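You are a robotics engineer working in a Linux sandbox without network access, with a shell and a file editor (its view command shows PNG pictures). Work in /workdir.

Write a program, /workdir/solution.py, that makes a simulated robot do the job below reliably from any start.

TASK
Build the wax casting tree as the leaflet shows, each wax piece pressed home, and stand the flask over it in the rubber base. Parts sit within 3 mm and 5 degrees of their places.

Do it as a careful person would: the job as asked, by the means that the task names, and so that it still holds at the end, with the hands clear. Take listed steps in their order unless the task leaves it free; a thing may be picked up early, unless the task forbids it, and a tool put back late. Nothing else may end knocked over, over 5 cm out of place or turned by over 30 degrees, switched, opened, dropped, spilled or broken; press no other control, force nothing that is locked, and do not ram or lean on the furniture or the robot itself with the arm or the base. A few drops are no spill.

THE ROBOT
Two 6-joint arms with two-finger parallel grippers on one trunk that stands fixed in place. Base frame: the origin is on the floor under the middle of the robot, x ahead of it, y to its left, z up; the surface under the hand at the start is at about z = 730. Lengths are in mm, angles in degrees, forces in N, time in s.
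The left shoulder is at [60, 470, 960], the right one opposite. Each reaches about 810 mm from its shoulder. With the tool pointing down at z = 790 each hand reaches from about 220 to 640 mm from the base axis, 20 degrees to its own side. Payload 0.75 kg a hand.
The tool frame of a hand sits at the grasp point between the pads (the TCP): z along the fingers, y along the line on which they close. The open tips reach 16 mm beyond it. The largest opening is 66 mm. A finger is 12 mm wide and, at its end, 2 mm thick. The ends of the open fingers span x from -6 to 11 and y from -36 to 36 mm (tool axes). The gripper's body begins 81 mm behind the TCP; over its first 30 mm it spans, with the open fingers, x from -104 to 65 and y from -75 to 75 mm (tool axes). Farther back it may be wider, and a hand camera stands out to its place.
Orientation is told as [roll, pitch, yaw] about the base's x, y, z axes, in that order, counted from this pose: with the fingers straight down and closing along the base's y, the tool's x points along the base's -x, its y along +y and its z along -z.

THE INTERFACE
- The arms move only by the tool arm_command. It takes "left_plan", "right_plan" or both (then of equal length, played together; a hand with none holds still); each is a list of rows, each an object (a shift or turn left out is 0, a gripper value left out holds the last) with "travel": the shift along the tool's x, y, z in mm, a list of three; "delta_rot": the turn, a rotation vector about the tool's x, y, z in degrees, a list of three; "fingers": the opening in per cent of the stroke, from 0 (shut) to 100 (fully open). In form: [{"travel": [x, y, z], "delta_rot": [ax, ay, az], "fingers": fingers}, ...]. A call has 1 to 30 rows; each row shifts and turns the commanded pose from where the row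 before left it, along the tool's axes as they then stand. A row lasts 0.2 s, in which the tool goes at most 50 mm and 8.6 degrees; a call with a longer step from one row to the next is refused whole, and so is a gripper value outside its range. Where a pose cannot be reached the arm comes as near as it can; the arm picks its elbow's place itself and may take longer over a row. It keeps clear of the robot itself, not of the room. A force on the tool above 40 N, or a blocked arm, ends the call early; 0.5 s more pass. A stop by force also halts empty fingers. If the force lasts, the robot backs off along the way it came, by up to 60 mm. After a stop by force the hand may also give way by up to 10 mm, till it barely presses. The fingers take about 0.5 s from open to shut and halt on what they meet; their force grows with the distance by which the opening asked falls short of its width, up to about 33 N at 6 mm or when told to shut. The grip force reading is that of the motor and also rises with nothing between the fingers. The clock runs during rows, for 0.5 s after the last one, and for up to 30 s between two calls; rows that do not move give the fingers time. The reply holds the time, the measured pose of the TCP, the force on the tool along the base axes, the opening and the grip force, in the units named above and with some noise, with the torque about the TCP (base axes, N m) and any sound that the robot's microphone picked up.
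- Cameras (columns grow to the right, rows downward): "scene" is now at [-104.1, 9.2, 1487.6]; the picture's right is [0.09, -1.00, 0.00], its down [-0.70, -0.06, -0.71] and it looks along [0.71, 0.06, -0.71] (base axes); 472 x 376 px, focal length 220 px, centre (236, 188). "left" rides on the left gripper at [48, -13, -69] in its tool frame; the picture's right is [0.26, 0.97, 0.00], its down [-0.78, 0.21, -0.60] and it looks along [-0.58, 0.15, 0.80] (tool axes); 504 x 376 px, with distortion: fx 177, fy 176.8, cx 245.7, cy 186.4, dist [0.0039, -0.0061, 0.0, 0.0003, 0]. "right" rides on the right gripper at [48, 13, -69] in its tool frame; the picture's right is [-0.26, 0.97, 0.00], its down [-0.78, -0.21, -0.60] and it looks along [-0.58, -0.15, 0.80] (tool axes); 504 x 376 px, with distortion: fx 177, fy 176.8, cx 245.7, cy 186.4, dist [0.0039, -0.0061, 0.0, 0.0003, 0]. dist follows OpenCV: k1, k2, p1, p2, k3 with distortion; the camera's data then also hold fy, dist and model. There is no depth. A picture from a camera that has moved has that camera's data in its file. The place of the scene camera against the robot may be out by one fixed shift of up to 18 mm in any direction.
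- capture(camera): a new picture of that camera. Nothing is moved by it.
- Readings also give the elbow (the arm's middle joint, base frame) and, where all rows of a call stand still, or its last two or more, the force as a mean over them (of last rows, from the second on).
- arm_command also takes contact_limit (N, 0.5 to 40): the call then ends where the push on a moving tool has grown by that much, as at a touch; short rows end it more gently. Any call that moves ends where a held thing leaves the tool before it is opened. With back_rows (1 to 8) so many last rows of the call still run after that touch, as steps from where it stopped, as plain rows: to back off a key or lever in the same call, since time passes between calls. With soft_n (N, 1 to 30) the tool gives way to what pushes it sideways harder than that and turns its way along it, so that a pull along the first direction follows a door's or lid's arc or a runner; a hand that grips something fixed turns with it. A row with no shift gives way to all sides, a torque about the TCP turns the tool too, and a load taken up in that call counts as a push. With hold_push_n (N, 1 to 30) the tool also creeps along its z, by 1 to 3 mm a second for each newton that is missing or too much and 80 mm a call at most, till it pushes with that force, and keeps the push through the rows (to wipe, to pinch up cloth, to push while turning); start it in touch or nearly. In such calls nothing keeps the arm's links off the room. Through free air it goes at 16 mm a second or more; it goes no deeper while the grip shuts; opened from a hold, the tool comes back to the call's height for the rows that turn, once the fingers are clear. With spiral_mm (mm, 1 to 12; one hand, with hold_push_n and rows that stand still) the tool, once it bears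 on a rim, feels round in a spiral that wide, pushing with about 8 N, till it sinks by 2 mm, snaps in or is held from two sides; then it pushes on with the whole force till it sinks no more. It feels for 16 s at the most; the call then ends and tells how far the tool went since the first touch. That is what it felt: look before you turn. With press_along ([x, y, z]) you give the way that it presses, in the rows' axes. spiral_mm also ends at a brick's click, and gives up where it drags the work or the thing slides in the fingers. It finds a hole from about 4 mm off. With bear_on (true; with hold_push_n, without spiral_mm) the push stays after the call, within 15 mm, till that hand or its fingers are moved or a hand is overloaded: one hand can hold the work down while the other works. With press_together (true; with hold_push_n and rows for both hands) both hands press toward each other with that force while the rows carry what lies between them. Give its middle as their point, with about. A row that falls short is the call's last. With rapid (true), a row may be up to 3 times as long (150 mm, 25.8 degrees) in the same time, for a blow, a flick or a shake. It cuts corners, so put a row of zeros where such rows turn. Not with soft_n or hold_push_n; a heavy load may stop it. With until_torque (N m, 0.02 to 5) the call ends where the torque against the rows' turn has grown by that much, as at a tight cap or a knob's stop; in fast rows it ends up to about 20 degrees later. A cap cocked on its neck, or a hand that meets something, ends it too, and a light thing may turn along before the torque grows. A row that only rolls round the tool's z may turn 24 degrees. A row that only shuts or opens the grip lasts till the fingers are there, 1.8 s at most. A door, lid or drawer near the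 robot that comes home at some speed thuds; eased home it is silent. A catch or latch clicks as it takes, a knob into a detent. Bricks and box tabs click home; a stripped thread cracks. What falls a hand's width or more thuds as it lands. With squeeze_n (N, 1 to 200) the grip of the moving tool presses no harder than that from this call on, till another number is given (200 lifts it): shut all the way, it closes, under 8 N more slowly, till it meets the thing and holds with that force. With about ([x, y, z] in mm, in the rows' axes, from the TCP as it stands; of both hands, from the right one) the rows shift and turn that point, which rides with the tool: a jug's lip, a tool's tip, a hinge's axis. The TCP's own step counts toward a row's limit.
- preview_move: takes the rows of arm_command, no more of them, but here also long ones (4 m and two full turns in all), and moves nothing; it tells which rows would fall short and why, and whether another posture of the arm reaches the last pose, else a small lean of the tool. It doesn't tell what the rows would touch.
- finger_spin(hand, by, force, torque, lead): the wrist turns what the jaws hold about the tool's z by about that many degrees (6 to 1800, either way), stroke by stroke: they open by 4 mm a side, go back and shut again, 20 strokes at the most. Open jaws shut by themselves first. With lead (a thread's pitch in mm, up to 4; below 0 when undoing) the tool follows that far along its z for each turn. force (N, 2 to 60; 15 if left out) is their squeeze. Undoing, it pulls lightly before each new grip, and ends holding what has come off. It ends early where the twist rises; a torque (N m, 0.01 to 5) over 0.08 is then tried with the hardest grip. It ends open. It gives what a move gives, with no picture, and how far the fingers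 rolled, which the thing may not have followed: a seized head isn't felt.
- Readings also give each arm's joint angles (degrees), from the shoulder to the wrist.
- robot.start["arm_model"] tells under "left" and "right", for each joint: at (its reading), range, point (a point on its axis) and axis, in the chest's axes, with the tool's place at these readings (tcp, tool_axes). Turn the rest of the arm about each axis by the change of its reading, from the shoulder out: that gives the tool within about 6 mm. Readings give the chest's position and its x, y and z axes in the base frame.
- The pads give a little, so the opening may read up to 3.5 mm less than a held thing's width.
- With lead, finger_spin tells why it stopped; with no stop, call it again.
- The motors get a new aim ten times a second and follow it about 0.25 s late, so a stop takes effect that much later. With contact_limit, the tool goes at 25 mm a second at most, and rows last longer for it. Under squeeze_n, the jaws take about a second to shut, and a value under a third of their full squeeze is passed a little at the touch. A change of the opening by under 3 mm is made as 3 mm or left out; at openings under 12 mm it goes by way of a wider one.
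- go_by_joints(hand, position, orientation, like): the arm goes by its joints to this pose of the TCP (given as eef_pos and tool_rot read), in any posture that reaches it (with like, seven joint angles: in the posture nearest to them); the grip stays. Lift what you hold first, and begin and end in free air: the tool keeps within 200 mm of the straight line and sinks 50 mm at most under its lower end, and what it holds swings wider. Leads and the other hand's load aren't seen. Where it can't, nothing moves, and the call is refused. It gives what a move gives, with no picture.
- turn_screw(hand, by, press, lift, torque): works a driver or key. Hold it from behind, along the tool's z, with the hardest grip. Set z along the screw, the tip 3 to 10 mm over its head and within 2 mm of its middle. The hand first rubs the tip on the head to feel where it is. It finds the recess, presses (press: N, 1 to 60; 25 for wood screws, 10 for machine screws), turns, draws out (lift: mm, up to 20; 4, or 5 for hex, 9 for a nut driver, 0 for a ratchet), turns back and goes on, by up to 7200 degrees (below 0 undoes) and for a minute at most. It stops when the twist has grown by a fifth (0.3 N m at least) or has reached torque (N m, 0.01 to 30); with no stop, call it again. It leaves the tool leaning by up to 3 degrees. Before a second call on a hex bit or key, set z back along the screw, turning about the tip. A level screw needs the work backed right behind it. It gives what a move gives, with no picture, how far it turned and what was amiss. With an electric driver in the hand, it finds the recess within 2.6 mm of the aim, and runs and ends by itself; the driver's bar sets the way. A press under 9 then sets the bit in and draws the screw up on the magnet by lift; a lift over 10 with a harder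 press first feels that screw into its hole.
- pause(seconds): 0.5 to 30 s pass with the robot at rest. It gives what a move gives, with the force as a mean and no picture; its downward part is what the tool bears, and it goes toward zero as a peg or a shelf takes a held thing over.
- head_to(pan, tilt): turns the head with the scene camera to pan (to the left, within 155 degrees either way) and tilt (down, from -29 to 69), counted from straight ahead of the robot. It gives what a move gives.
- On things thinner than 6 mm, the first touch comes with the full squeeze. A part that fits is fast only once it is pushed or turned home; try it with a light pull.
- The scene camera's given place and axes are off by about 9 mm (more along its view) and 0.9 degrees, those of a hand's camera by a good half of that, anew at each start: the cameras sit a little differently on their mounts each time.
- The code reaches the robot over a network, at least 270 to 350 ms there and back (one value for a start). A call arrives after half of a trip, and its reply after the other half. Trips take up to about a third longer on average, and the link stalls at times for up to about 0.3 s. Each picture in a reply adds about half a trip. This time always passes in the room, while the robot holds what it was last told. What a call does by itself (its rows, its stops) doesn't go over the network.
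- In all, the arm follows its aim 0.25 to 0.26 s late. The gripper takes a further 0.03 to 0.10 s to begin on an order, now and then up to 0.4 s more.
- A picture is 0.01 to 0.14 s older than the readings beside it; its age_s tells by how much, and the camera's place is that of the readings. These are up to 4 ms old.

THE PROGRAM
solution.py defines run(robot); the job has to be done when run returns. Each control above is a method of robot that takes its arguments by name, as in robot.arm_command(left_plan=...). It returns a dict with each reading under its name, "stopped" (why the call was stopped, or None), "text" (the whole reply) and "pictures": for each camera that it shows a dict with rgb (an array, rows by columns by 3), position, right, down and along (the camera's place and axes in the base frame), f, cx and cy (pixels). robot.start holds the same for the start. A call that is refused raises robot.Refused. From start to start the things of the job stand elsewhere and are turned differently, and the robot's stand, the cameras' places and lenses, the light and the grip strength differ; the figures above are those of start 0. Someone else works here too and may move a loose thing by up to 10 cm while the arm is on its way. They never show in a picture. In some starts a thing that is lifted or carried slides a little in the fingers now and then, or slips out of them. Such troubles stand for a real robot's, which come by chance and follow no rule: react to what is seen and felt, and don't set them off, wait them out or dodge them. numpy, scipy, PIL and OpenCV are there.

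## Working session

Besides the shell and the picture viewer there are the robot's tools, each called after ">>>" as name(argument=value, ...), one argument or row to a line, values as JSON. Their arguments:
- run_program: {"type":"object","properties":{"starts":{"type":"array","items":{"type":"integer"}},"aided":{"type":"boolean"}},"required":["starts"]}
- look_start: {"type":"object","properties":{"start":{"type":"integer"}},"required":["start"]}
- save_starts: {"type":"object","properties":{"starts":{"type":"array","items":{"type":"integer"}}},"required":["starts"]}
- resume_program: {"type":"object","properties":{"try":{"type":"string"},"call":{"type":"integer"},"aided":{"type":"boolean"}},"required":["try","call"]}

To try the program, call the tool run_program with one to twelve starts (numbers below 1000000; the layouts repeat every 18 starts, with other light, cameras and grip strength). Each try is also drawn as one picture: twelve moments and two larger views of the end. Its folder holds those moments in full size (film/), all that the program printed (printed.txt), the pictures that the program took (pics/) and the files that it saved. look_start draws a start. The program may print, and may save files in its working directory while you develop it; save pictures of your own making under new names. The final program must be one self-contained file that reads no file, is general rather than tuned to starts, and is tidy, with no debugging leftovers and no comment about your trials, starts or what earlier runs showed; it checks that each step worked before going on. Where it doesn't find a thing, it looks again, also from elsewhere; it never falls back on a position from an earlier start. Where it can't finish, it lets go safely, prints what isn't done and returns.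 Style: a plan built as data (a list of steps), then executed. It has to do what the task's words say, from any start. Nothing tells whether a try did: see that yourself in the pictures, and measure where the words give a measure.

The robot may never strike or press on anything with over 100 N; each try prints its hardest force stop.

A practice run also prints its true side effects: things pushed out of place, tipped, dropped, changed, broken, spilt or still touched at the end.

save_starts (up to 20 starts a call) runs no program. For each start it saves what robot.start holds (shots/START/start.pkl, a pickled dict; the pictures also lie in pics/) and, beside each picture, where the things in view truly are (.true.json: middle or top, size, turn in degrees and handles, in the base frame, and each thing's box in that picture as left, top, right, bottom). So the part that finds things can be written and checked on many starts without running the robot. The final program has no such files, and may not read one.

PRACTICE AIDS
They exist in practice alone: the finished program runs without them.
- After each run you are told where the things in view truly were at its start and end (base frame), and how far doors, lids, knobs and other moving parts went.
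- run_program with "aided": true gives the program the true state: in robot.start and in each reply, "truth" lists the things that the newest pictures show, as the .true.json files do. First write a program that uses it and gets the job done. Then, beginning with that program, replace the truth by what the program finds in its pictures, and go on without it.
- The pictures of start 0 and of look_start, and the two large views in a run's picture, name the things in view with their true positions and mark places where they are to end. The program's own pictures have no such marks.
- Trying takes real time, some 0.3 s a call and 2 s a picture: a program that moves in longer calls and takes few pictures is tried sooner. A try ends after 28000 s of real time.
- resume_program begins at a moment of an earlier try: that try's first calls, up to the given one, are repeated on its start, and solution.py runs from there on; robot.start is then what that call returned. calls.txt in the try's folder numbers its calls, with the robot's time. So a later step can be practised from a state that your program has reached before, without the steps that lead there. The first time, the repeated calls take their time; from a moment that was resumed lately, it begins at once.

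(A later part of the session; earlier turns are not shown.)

```bash
cd /workdir; ls; wc -l src/*.py; cat src/a_geometry.py src/b_models.py
```

```text
ba.py
dev.py
e1.py
e2.py
e3.py
e4.py
e5.py
e6.py
env.py
fing.pkl
fits12.pkl
fits30.pkl
kin.py
kit0.py
lib0.py
lib1.py
mk.sh
pics
runs
sf.py
shots
show.py
solution.py
src
st
start0
t1.pkl
t1.py
t10.py
t11.py
t12.py
t13.py
t14.py
t15.py
t16.py
t17.py
t18.py
t19.py
t2.pkl
t2.py
t20.py
t21.py
t22.py
t23.py
t24.py
t25.py
t3.py
t4.py
t5.py
t6.py
t7.py
t8.py
t9.py
tools.py
v
vis.py
x1.py
x2.py
x3.py
x4.py
x5.py
x6.py
x7.py
x8.py
x9.py
xk.py
  197 src/a_geometry.py
   80 src/b_models.py
   92 src/c_belief.py
  202 src/d_vision.py
  310 src/e_arm.py
   37 src/f_world.py
   61 src/g_motion.py
  979 total
"""Builds the wax casting tree and stands the flask over it.

Every thing is a solid model whose outline is fitted to the camera pictures. One Kalman filter
holds the places of the things together with the errors of the arms and of the cameras.
Lengths are in mm and joint angles in degrees.
"""
import itertools

import cv2
import numpy as np
from scipy.linalg import block_diag
from scipy.spatial import ConvexHull
from scipy.spatial.transform import Rotation

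# ------------------------------------------------------------------------------------ geometry

EX, EY, EZ = np.eye(3)
DEG = np.pi / 180


class Trouble(Exception):
    """A step could not be done."""


def unit(v):
    return v / np.maximum(np.linalg.norm(v, axis=-1, keepdims=True), 1e-12)


def skew(v):
    return np.array([[0, -v[2], v[1]], [v[2], 0, -v[0]], [-v[1], v[0], 0]])


def turn(vector):
    """The rotation matrix of a rotation vector in radians."""
    angle = max(np.linalg.norm(vector), 1e-12)
    K = skew(np.asarray(vector) / angle)
    return np.eye(3) + np.sin(angle) * K + (1 - np.cos(angle)) * K @ K


def pose(R=np.eye(3), p=(0, 0, 0)):
    T = np.eye(4)
    T[:3, :3], T[:3, 3] = R, p
    return T


def shift(x=0, y=0, z=0):
    return pose(p=(x, y, z))


def spin(degrees, axis=EZ):
    return pose(turn(axis * degrees * DEG))


def inverse(T):
    return pose(T[:3, :3].T, -T[:3, :3].T @ T[:3, 3])


def carry(T, points):
    return np.asarray(points) @ T[:3, :3].T + T[:3, 3]


def twist(x):
    return pose(turn(x[3:]), x[:3])


def untwist(T):
    return np.r_[T[:3, 3], Rotation.from_matrix(T[:3, :3]).as_rotvec()]


def adjoint(T):
    R = T[:3, :3]
    return np.block([[R, skew(T[:3, 3]) @ R], [np.zeros((3, 3)), R]])


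def between(A, B, share):
    return A @ twist(share * untwist(inverse(A) @ B))


def heading(T):
    return np.arctan2(T[1, 0], T[0, 0]) / DEG


def angle_between(a, b):
    return np.arccos(np.clip(unit(a) @ unit(b), -1, 1)) / DEG


def wrap(angle, period=360):
    return (angle + period / 2) % period - period / 2


def spread(mm, degrees):
    """Six standard deviations of a pose; each argument is one number or three."""
    return np.r_[np.ones(3) * mm, np.ones(3) * degrees * DEG]


def box(xs, ys, zs):
    return np.array(list(itertools.product(xs, ys, zs)), float)


def circle(radius, sides):
    t = np.arange(sides + 1) * 2 * np.pi / sides
    return radius * (1 + (np.pi / sides) ** 2 / 3) * np.c_[np.cos(t), np.sin(t)]


def rod(a, b, radius, end_radius=None, sides=16):
    a, b = np.array(a, float), np.array(b, float)
    along = unit(b - a)
    across = unit(np.cross(along, EY if abs(along[1]) < 0.9 else EX))
    rim = circle(1, sides)[1:] @ [across, np.cross(along, across)]
    return np.vstack([a + radius * rim, b + (end_radius or radius) * rim])


def post(x, y, low, high, radius, end_radius=None, sides=16):
    return rod([x, y, low], [x, y, high], radius, end_radius, sides)


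def lathe(section, sides):
    """The convex pieces of a ring whose section is given as (radius, z) corners."""
    rims = np.array([np.c_[circle(r, sides), np.full(sides + 1, z)] for r, z in section])
    return [rims[:, i:i + 2].reshape(-1, 3) for i in range(sides)]


def tube(inner, outer, low, high, sides=36):
    return lathe(list(itertools.product((inner, outer), (low, high))), sides)


def loft(sections):
    return [np.vstack(pair) for pair in zip(sections, sections[1:])]


class Shape:
    """A solid made of convex parts, given as (material, list of corner arrays) pairs."""

    def __init__(self, *groups):
        self.parts = [corners for _, parts in groups for corners in parts]
        self.material = np.array([material for material, parts in groups for _ in parts])
        planes, balls, edges = [], [], []
        for number, corners in enumerate(self.parts):
            hull = ConvexHull(corners)
            normals = hull.equations[:, :3]
            planes.append(hull.equations[np.unique(hull.equations.round(4) + 0.0, axis=0, return_index=True)[1]])
            middle = (corners.min(0) + corners.max(0)) / 2
            balls.append([*middle, np.linalg.norm(corners - middle, axis=1).max()])
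            edges += [[*corners[face[i - 1]], *corners[face[i - 2]], *normals[f], *normals[other], number]
                      for f, face in enumerate(hull.simplices) for i, other in enumerate(hull.neighbors[f])
                      if other > f and normals[f] @ normals[other] < 0.99999]
        most = max(map(len, planes))
        self.planes = np.array([np.vstack([p, np.tile(p[0], (most - len(p), 1))]) for p in planes])
        self.balls, self.edges = np.array(balls), np.array(edges)
        self.corners = np.vstack(self.parts)
        self.middle = (self.corners.min(0) + self.corners.max(0)) / 2
        self.radius = np.linalg.norm(self.corners - self.middle, axis=1).max()
        cells = np.round(self.corners / (2 + self.radius / 12))
        self.probes = self.corners[np.unique(cells + 0.0, axis=0, return_index=True)[1]]

    def cast(self, eye, rays):
        """Distance, material and surface normal where each ray first meets the solid."""
        offset, radius = self.balls[:, :3] - eye, self.balls[:, 3]
        along = rays @ offset.T
        ray, part = np.nonzero(((offset ** 2).sum(1) - along ** 2 < radius ** 2) & (along > -radius))
        slope = np.einsum("nfj,nj->nf", self.planes[part, :, :3], rays[ray])
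        slope[np.abs(slope) < 1e-9] = 1e-9
        cross = -(self.planes @ np.r_[eye, 1])[part] / slope
        entries = np.where(slope < 0, cross, -1e9)
        entry = entries.max(1)
        hit = np.flatnonzero((entry > 0) & (entry < np.where(slope > 0, cross, 1e9).min(1)))
        hit = hit[np.argsort(-entry[hit])]
        return ray[hit], entry[hit], self.material[part[hit]], self.planes[part[hit], entries[hit].argmax(1), :3]

    def outline(self, eye, step):
        """Points on the outline and the creases, a given angle apart, with their outward normals."""
        a, b, first, second = np.split(self.edges[:, :12], 4, axis=1)
        front, other = ((eye - a) * first).sum(1) > 0, ((eye - a) * second).sum(1) > 0
        keep = (front != other) | (front & ((first * second).sum(1) < 0.5))
        a, b, outward, part = a[keep], b[keep], (first + second)[keep], self.edges[keep, 12].astype(int)
        length = np.linalg.norm(unit(a - eye) - unit(b - eye), axis=1) / step
        ends = np.r_[0, np.cumsum(length)]
        at = np.arange(0.5, ends[-1])
        i = np.searchsorted(ends, at) - 1
        points = a[i] + ((at - ends[i]) / length[i])[:, None] * (b - a)[i]
        normals = unit(np.cross((b - a)[i], points - eye))
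        normals *= np.sign((normals * outward[i]).sum(1) + 1e-9)[:, None]
        return points, normals, self.material[part[i]]

    def clearance(self, points, radii, within):
        """A lower bound of the distance between the solid and a set of balls."""
        near = np.linalg.norm(points - self.middle, axis=1) - radii < self.radius + within
        if not near.any():
            return within
        points, radii = points[near], radii[near]
        rough = np.linalg.norm(points[:, None] - self.balls[:, :3], axis=2) - self.balls[:, 3]
        i, part = np.nonzero(rough - radii[:, None] < within)
        planes = self.planes[part]
        distance = (np.einsum("nfj,nj->nf", planes[..., :3], points[i]) + planes[..., 3]).max(1)
        return (np.maximum(distance, rough[i, part]) - radii[i]).min(initial=within)


# -------------------------------------------------------------------------------------- models

ROOM, TABLE, BOARD, WOOD, YELLOW, RED, GREEN, RUBBER, STEEL, HOLE, FINGER, ROBOT = range(12)
# How each material looks beside the board: log(R/G), log(G/B) and a share of log brightness.
LOOKS = np.array([[-0.15, -0.15, 0.2], [-0.05, 0.1, 0.25], [0, 0, 0], [0.15, 0.2, 0.1], [0.05, 0.7, 0.15],
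                  [0.9, -0.15, -0.1], [-0.9, 0.25, 0.05], [-0.25, -0.25, -0.35], [-0.2, -0.2, 0],
                  [0, 0, -0.7], [-0.25, -0.25, -0.35], [-0.25, -0.25, -0.35]])

PEG = 9.0
BOSS_TOP, BASE_FLOOR, RACK_TOP = 22.0, 10.0, 14.0
RED_TOP, RED_CUP_TOP, GREEN_TOP, GREEN_CUP_TOP = 45.5, 29.2, 53.5, 40.3
RED_CUPS = [(27, 0), (0, 27), (-27, 0), (0, -27)]
GREEN_CUPS = [(17.7, 17.7), (-17.7, 17.7), (-17.7, -17.7), (17.7, -17.7)]
RACKS = {"ring": [(-110, y) for y in (290, 240, 190, 140)],
         "leaf": [(-20, y) for y in (290, 240, 190, 140)],
         "fan": [(70, 190)]}
PUCKS = [(-105, -135), (-105, -225)]
FLASK_RADIUS, FLASK_HEIGHT = 44.5, 140.0


def round_hole(x, y, z):
    return post(x, y, z - 0.1, z + 0.05, 2.2, sides=12)


def square_hole(x, y, z):
    return box((x - 3.1, x + 3.1), (y - 3.1, y + 3.1), (z - 0.1, z + 0.05))


def tier(colour, trunk, hole, cups, cup_top):
    low = cup_top - 12.3
    return Shape((colour, [box((-2.7, 2.7), (-2.7, 2.7), (0, PEG)), *trunk]),
                 (colour, [post(x, y, low, cup_top, 5.1) for x, y in cups]),
                 (colour, [rod([0, 0, low - 4.9], [x, y, low + 0.5], 2.3, sides=8) for x, y in cups]),
                 (HOLE, [hole] + [round_hole(x, y, cup_top) for x, y in cups]))


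def flat_piece(sections):
    stem = [post(0, 0, 0, PEG, 2, sides=12), post(0, 0, PEG, 14, 3.6, 1.7, sides=12)]
    return Shape((YELLOW, stem + loft(sections)))


def blade(widths):
    return flat_piece([box((-1.9, 1.9), (-width, width), (z,)) for z, width in widths])


def band():
    return flat_piece([np.array([[side * share * (2.85 + 0.85 * z), radius * y, 25 + radius * z] for side in (-1, 1)
                                 for radius, share in ((9.3, 0.7), (10.2, 1), (11.05, 0.65))]) for y, z in circle(1, 20)])


def finger(side, grow=0.0):
    """One finger in the tool's frame, with the jaws shut."""
    sections = [(16 + grow, -1.2, 7.9, 1.1), (-20, -13.6, 15.4, 17.1), (-38, -19.6, 19.2, 24.4),
                (-48, -23, 28.1, 25.4), (-54, -25, 27.8, 26), (-60, -23.5, 23.2, 27.9), (-81, -17, 17, 26)]
    parts = loft([box((far - grow, near + grow), side * np.array([1.55 - 0.09 * z - grow, back + grow]), (z,))
                  for z, far, near, back in sections])
    return Shape((ROBOT if grow else FINGER, parts[:2]), (ROBOT, parts[2:]))


SHAPES = {
    "board": Shape((BOARD, [box((-180, 140), (-330, 330), (-9, 0))]),
                   (WOOD, [box((x - 11, x + 11), (120, 310), (0, RACK_TOP)) for (x, _), *_ in RACKS.values()]),
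                   (WOOD, tube(52.6, 59.9, 0, 6) + [post(x, y, 0, RACK_TOP, 14) for x, y in PUCKS]),
                   (HOLE, [round_hole(x, y, RACK_TOP) for holes in RACKS.values() for x, y in holes]),
                   (HOLE, [square_hole(x, y, RACK_TOP) for x, y in PUCKS])),
    "base": Shape((RUBBER, tube(45, 52, 0, 20) + [post(0, 0, 0, BASE_FLOOR, 48), post(0, 0, 0, BOSS_TOP, 12)]),
                  (HOLE, [square_hole(0, 0, BOSS_TOP)])),
    "red": tier(RED, [post(0, 0, PEG, RED_TOP, 5.9), post(0, 0, 34, RED_TOP, 6.95)],
                square_hole(0, 0, RED_TOP), RED_CUPS, RED_CUP_TOP),
    "green": tier(GREEN, [post(0, 0, PEG, GREEN_TOP, 5.9)], round_hole(0, 0, GREEN_TOP), GREEN_CUPS, GREEN_CUP_TOP),
    "ring": band(),
    "leaf": blade([(13, 1.3), (16, 3.1), (20, 6), (25, 7.7), (30, 7.3), (35, 5.6), (39, 3.1), (42.7, 0.4)]),
    "fan": blade([(13, 1.8), (18, 2.5), (24, 4.7), (30, 8.3), (35, 11.1), (38, 8.7), (40.4, 2.2)]),
    "flask": Shape((STEEL, tube(FLASK_RADIUS - 1.5, FLASK_RADIUS, 0, FLASK_HEIGHT))),
    "table": Shape((TABLE, [box((-215, 330), (-370, 900), (-40, -9))])),
    "leaflet": Shape((ROOM, [np.vstack([box((150, 230), (-330, 330), (-9,)), box((200, 230), (-330, 330), (265,))])])),
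    "platform": Shape((ROBOT, [box((-300, 203), (-630, 630), (755, 835))])),
}
```

```bash
cd /workdir; cat src/c_belief.py src/d_vision.py
```

```text
# -------------------------------------------------------------------------------------- belief

class Belief:
    """The covariance of all that is uncertain. Each node owns some entries of the error state."""

    def __init__(self):
        self.nodes, self.P = [], np.zeros((0, 0))

    def add(self, node, sigma):
        self.nodes.append(node)
        self.P = block_diag(self.P, np.diag(sigma ** 2))
        return slice(len(self.P) - len(sigma), len(self.P))

    def root(self):
        values, vectors = np.linalg.eigh(self.P)
        return vectors * np.sqrt(np.maximum(values, 0))

    def correct(self, x, P):
        for node in self.nodes:
            node.absorb(x[node.slot])
        self.P = (P + P.T) / 2

    def measure(self, H, error, sigma):
        gain = self.P @ H.T @ np.linalg.inv(H @ self.P @ H.T + np.diag(sigma ** 2))
        self.correct(gain @ error, self.P - gain @ H @ self.P)


class Frame:
    """A pose on a parent frame; with sigma it is uncertain and part of the belief."""

    def __init__(self, belief, parent, T, sigma=None):
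        self.belief, self.parent, self.T = belief, parent, T
        self.slot = None if sigma is None else belief.add(self, sigma)

    def absorb(self, x):
        self.T = self.T @ twist(x)

    def world(self, x=None):
        T = self.T if x is None or self.slot is None else self.T @ twist(x[self.slot])
        return self.parent.world(x) @ T if self.parent else T

    @property
    def position(self):
        return self.world()[:3, 3]

    def jacobian(self):
        """The twist of this frame, in the world's axes, for each entry of the error state."""
        J = self.parent.jacobian() if self.parent else np.zeros((6, len(self.belief.P)))
        if self.slot is not None:
            J[:, self.slot] += adjoint(self.world())
        return J

    def doubt(self, other):
        """The standard deviations of this frame's pose against another frame."""
        J = adjoint(inverse(self.world())) @ (self.jacobian() - other.jacobian())
        return np.sqrt(np.diag(J @ self.belief.P @ J.T))

    def loosen(self, sigma, at=np.eye(4)):
        """Allows for an unknown movement, told in the axes of the local pose `at`."""
        A = adjoint(at) * sigma
        self.belief.P[self.slot, self.slot] += A @ A.T

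    def reset(self, parent, T, sigma, at=np.eye(4)):
        self.parent, self.T = parent, T
        self.belief.P[self.slot, :] = self.belief.P[:, self.slot] = 0
        self.loosen(sigma, at)

    def attach(self, parent):
        """Hands the frame over to another parent without moving it."""
        T, F = self.world(), np.eye(len(self.belief.P))
        F[self.slot] = adjoint(inverse(T)) @ (self.jacobian() - parent.jacobian())
        self.belief.P = F @ self.belief.P @ F.T
        self.parent, self.T = parent, inverse(parent.world()) @ T

    def pin(self, T, sigma, at=np.eye(4)):
        """Takes the pose on the parent to be T, as firmly as sigma says in the axes of `at`."""
        H = np.zeros((6, len(self.belief.P)))
        H[:, self.slot] = adjoint(inverse(at))
        self.belief.measure(H, untwist(inverse(self.T @ at) @ T @ at), sigma)


class Body(Frame):
    def __init__(self, belief, name, shape, parent, T, sigma=None):
        super().__init__(belief, parent, T, sigma)
        self.name, self.shape = name, shape
        self.support = self.samples = 0

    @property
    def middle(self):
        return carry(self.world(), self.shape.middle)


# -------------------------------------------------------------------------------------- vision

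def first_hits(bodies, poses, eye, rays):
    """Distance, material and normal of the first surface along each ray."""
    distance, material, normal = np.full(len(rays), 1e9), np.full(len(rays), ROOM), np.zeros_like(rays)
    for body, T in zip(bodies, poses):
        offset, radius = carry(T, body.shape.middle) - eye, body.shape.radius
        near = np.flatnonzero(offset @ offset - (rays @ offset) ** 2 < radius ** 2)
        if len(near):
            ray, far, stuff, facing = body.shape.cast(carry(inverse(T), eye), rays[near] @ T[:3, :3])
            closer = far < distance[near[ray]]
            i = near[ray[closer]]
            distance[i], material[i], normal[i] = far[closer], stuff[closer], facing[closer] @ T[:3, :3].T
    return distance, material, normal


class Outline:
    """The visible edge points of one body, in its own frame, with the change of look across each."""

    def __init__(self, body, points, normals, contrast):
        self.body, self.points, self.normals, self.contrast = body, points, normals, contrast


class View:
    """A picture, taken by a camera whose pose is a frame of the belief."""

    def __init__(self, picture, camera):
        self.camera, self.rgb = camera, picture["rgb"]
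        self.focal = np.array([picture["f"], picture.get("fy", picture["f"])])
        self.centre = np.array([picture["cx"], picture["cy"]])
        self.distortion = np.array(picture.get("dist", np.zeros(5)), float)
        self.size = np.array(self.rgb.shape[1::-1])
        self.colour = cv2.GaussianBlur(self.rgb.astype(np.float32), (0, 0), 0.6)
        r, g, b = np.log(self.colour + 8).transpose(2, 0, 1)
        self.looks = {0: np.dstack([r - g, g - b, (r + g) * 0.175])}
        self.noise = max(1.5, np.median(np.linalg.norm(self.colour[:, 2:] - self.colour[:, :-2], axis=2)) / 2)

    def pixels(self, points):
        """Projects points given in the camera's frame."""
        x, y = np.moveaxis(points[..., :2] / np.maximum(points[..., 2:], 1e-3), -1, 0)
        k1, k2, p1, p2, k3 = self.distortion
        r = np.minimum(x * x + y * y, 4)
        g = 1 + r * (k1 + r * (k2 + r * k3))
        bent = [x * g + 2 * p1 * x * y + p2 * (r + 2 * x * x), y * g + 2 * p2 * x * y + p1 * (r + 2 * y * y)]
        return np.stack(bent, -1) * self.focal + self.centre

    def project(self, points):
        return self.pixels(carry(inverse(self.camera.world()), points))

    def rays(self, pixels):
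        plain = (np.reshape(pixels, (-1, 1, 2)) - self.centre) / self.focal
        plain = cv2.undistortPoints(plain, np.eye(3), self.distortion)[:, 0]
        return unit(np.c_[plain, np.ones(len(plain))]) @ self.camera.world()[:3, :3].T

    def inside(self, pixels, margin=4):
        return ((pixels >= margin) & (pixels < self.size - margin)).all(-1)

    def look(self, blur):
        if blur not in self.looks:
            self.looks[blur] = cv2.GaussianBlur(self.looks[0], (0, 0), blur)
        return self.looks[blur]

    @staticmethod
    def at(image, pixels):
        return cv2.remap(image, pixels.astype(np.float32), None, cv2.INTER_LINEAR, borderMode=cv2.BORDER_REPLICATE)

    def outlines(self, wanted, scene, x=None):
        camera = self.camera.world(x)
        eye, poses, found = camera[:3, 3], [body.world(x) for body in scene], []
        for body in wanted:
            T = body.world(x)
            step = 1.5 if body.shape.radius < 50 else 3.5
            points, normals, inner = body.shape.outline(carry(inverse(T), eye), step / self.focal[0])
            seen = carry(inverse(camera) @ T, points)
            keep = (seen[:, 2] > 15) & self.inside(self.pixels(seen))
            found.append((points[keep], normals[keep], inner[keep], T))
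        sight = np.vstack([carry(T, points) - eye for points, _, _, T in found])
        side = np.vstack([normals @ T[:3, :3].T for _, normals, _, T in found]) / self.focal[0]
        inner = np.concatenate([item[2] for item in found])
        far, rays = np.linalg.norm(sight, axis=1), unit(sight)
        hits = first_hits(scene, poses, eye, unit(np.vstack([rays, rays - side, rays + 1.5 * side])))
        distance, material, normal = (a.reshape(3, len(rays), *a.shape[1:]) for a in hits)
        crease = np.isin(inner, (WOOD, BOARD, RUBBER)) & ((normal[1] * normal[2]).sum(1) < 0.5)
        visible = (distance[0] > far - 0.3) & (material[1] == inner) & ((material[2] != inner) | crease)
        visible &= (distance[2] > far * 0.95 - 3) & (material[2] != ROBOT) & (inner != ROBOT)
        contrast = LOOKS[inner] - LOOKS[material[2]]
        cuts = np.cumsum([len(item[0]) for item in found])[:-1]
        return [Outline(body, points[ok], normals[ok], change[ok]) for body, (points, normals, _, _), ok, change
                in zip(wanted, found, np.split(visible, cuts), np.split(contrast, cuts)) if ok.sum() >= 8]

    def linearize(self, outline, T):
        """Pixels, outward directions and pixel shifts per twist of an outline at pose T in the camera."""
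        seen = carry(T, outline.points)
        pixels = self.pixels(seen)
        slopes = np.stack([self.pixels(seen + 0.01 * axis) - pixels for axis in T[:3, :3].T], -1) / 0.01
        along = np.cross(outline.normals, unit(seen) @ T[:3, :3])
        across = unit(np.einsum("nij,nj->ni", slopes, along))[:, ::-1] * [1, -1]
        across *= np.sign(np.einsum("ni,nij,nj->n", across, slopes, outline.normals))[:, None]
        return pixels, across, np.concatenate([slopes, np.cross(outline.points[:, None], slopes)], -1)

    def agreement(self, pixels, across, contrast, blur):
        """How well the picture changes across edge points as their materials lead one to expect."""
        image, step = self.look(blur), across * max(1.3, 1.2 * blur)
        change = self.at(image, pixels - step) - self.at(image, pixels + step)
        return (change * contrast).sum(-1) / np.maximum((contrast ** 2).sum(-1), 0.05) ** 0.75

    def edges(self, pixels, across, contrast, reach):
        """The distance from each point to the nearest fitting edge, and that edge's worth."""
        steps = np.arange(-np.ceil(reach) - 1, np.ceil(reach) + 1.1, 0.5)
        line, along = pixels[:, None] + across[:, None] * steps[:, None], across[:, None, ::-1] * [0.7, -0.7]
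        profile = sum(self.at(self.colour, line + k * along) for k in (-1, 0, 1)) / 3
        slope = np.linalg.norm(profile[:, 2:] - profile[:, :-2], axis=2)
        before, peak, after = slope[:, :-2], slope[:, 1:-1], slope[:, 2:]
        fitting = np.clip(self.agreement(line[:, 2:-2], across[:, None], contrast[:, None], 0) / 0.2, 0, 1)
        fitting[~contrast.any(1)] = 0.5
        worth = fitting * np.clip(peak / self.noise / 3 - 0.2, 0, 1) * (peak >= before) * (peak > after)
        rank = worth * np.sqrt(peak) * np.exp(-0.5 * (steps[2:-2] / reach) ** 2)
        best = np.arange(len(pixels)), rank.argmax(1)
        bend = np.minimum(before - 2 * peak + after, -1e-6)[best]
        return steps[2:-2][best[1]] + np.clip(0.25 * (before - after)[best] / bend, -0.5, 0.5), worth[best]

    def search(self, outlines, gains, rng):
        """A coarse search among the likely states for the one that puts the outlines on edges."""
        rows = []
        for outline, gain in zip(outlines, gains):
            pixels, across, shifts = self.linearize(outline, inverse(self.camera.world()) @ outline.body.world())
            usable = np.flatnonzero(outline.contrast.any(1))
            pick = usable[::1 + len(usable) // int(4 * np.sqrt(len(usable)) + 1)]
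            rows.append((pixels[pick], across[pick], outline.contrast[pick], shifts[pick] @ gain))
        pixels, across, contrast, shifts = map(np.concatenate, zip(*rows))
        if len(pixels) < 8:
            return np.zeros(shifts.shape[2])
        flat = shifts.reshape(-1, shifts.shape[2])
        power, axes = np.linalg.eigh(flat.T @ flat / len(pixels))
        size, axes = np.sqrt(power[power > 0.1]), axes[:, power > 0.1]
        if size.max(initial=0) < 1:
            return np.zeros(shifts.shape[2])
        shifts = (flat @ axes).T.astype(np.float32)
        states = rng.standard_normal((1500, len(size))) * 1.3
        for blur in [b for b in (6, 4, 4, 3, 2, 2) if b < size.max()] + [1, 1, 0, 0]:
            states[0] = 0
            moved = pixels + (states @ shifts).reshape(len(states), -1, 2)
            score = (np.clip(self.agreement(moved, across, contrast, blur) * 2.5, -0.3, 1) * self.inside(moved, 0))
            best = states[np.argsort((states ** 2).sum(1) - score.mean(1) * 150)[:25]]
            jitter = rng.standard_normal((500, len(size))) * np.minimum(0.6, max(blur, 0.7) * 0.6 / size)
            states = np.vstack([best[:1], best, best[rng.integers(25, size=500)] + jitter * rng.random((500, 1))])
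        return axes @ best[0]

    def fit(self, wanted, scene, rng, needed=()):
        """Updates the belief from this picture; nothing changes unless the needed bodies are found."""
        belief = self.camera.belief
        count = len(belief.P)
        for body in wanted:
            body.support = body.samples = 0
        outlines = self.outlines(wanted, scene)
        if not outlines:
            return not needed
        root, own = belief.root(), self.camera.jacobian()
        gains = {body: adjoint(inverse(body.world())) @ (body.jacobian() - own) @ root for body in wanted}
        state = self.search(outlines, [gains[o.body] for o in outlines], rng)
        slack = {body: np.zeros(7) for body in wanted}
        for round_, reach in enumerate((3.5, 3, 2.5, 2, 1.5, 1.5, 1.5)):
            x = root @ state
            if round_ in (0, 3):
                outlines = self.outlines(wanted, scene, x)
            camera, terms = inverse(self.camera.world(x)), []
            H, g = np.eye(count), -state
            for outline in outlines:
                body = outline.body
                term = self.evidence(outline, camera @ body.world(x), slack[body], reach)
                if round_ < 3 or body.support > 0.25:
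                    terms.append((body, *term))
            for body, A, b, floor in terms:
                ease = A[:6] @ np.linalg.inv(A + np.diag(floor ** -2))
                H += gains[body].T @ (A[:6, :6] - ease @ A[:, :6]) @ gains[body]
                g = g + gains[body].T @ (b[:6] - ease @ b)
            step = np.linalg.solve(H, g)
            state = state + step
            for body, A, b, floor in terms:
                slack[body] = np.linalg.solve(A + np.diag(floor ** -2), b - A[:, :6] @ gains[body] @ step)
        self.surprise = state @ state
        if any(body.support < 0.4 for body in needed):
            return False
        belief.correct(root @ state, root @ np.linalg.solve(H, root.T))
        return True

    def evidence(self, outline, T, slack, reach):
        """Normal equations for a body's twist and for a swelling of its outline, with their noise floor."""
        body = outline.body
        pixels, across, shifts = self.linearize(outline, T)
        J = np.c_[np.einsum("ni,nij->nj", across, shifts), outline.contrast.any(1)]
        expected = J @ slack
        error, worth = self.edges(pixels + across * expected[:, None], across, outline.contrast, reach)
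        weight = worth / (1 + (error / (0.6 * reach)) ** 2) ** 2
        body.samples = outline.contrast.any(1).sum()
        body.support = (worth * (np.abs(error) < 1))[outline.contrast.any(1)].sum() / max(body.samples, 1)
        weight *= min(1, np.sqrt(100 / len(weight))) / 0.6 ** 2
        distance = np.linalg.norm(carry(T, outline.points), axis=1).mean()
        floor = np.r_[spread(distance * 6e-4, 0.15 if body.shape.radius < 50 else 0.03), 0.2]
        return J.T @ (J * weight[:, None]), J.T @ (weight * (error + expected)), floor
```

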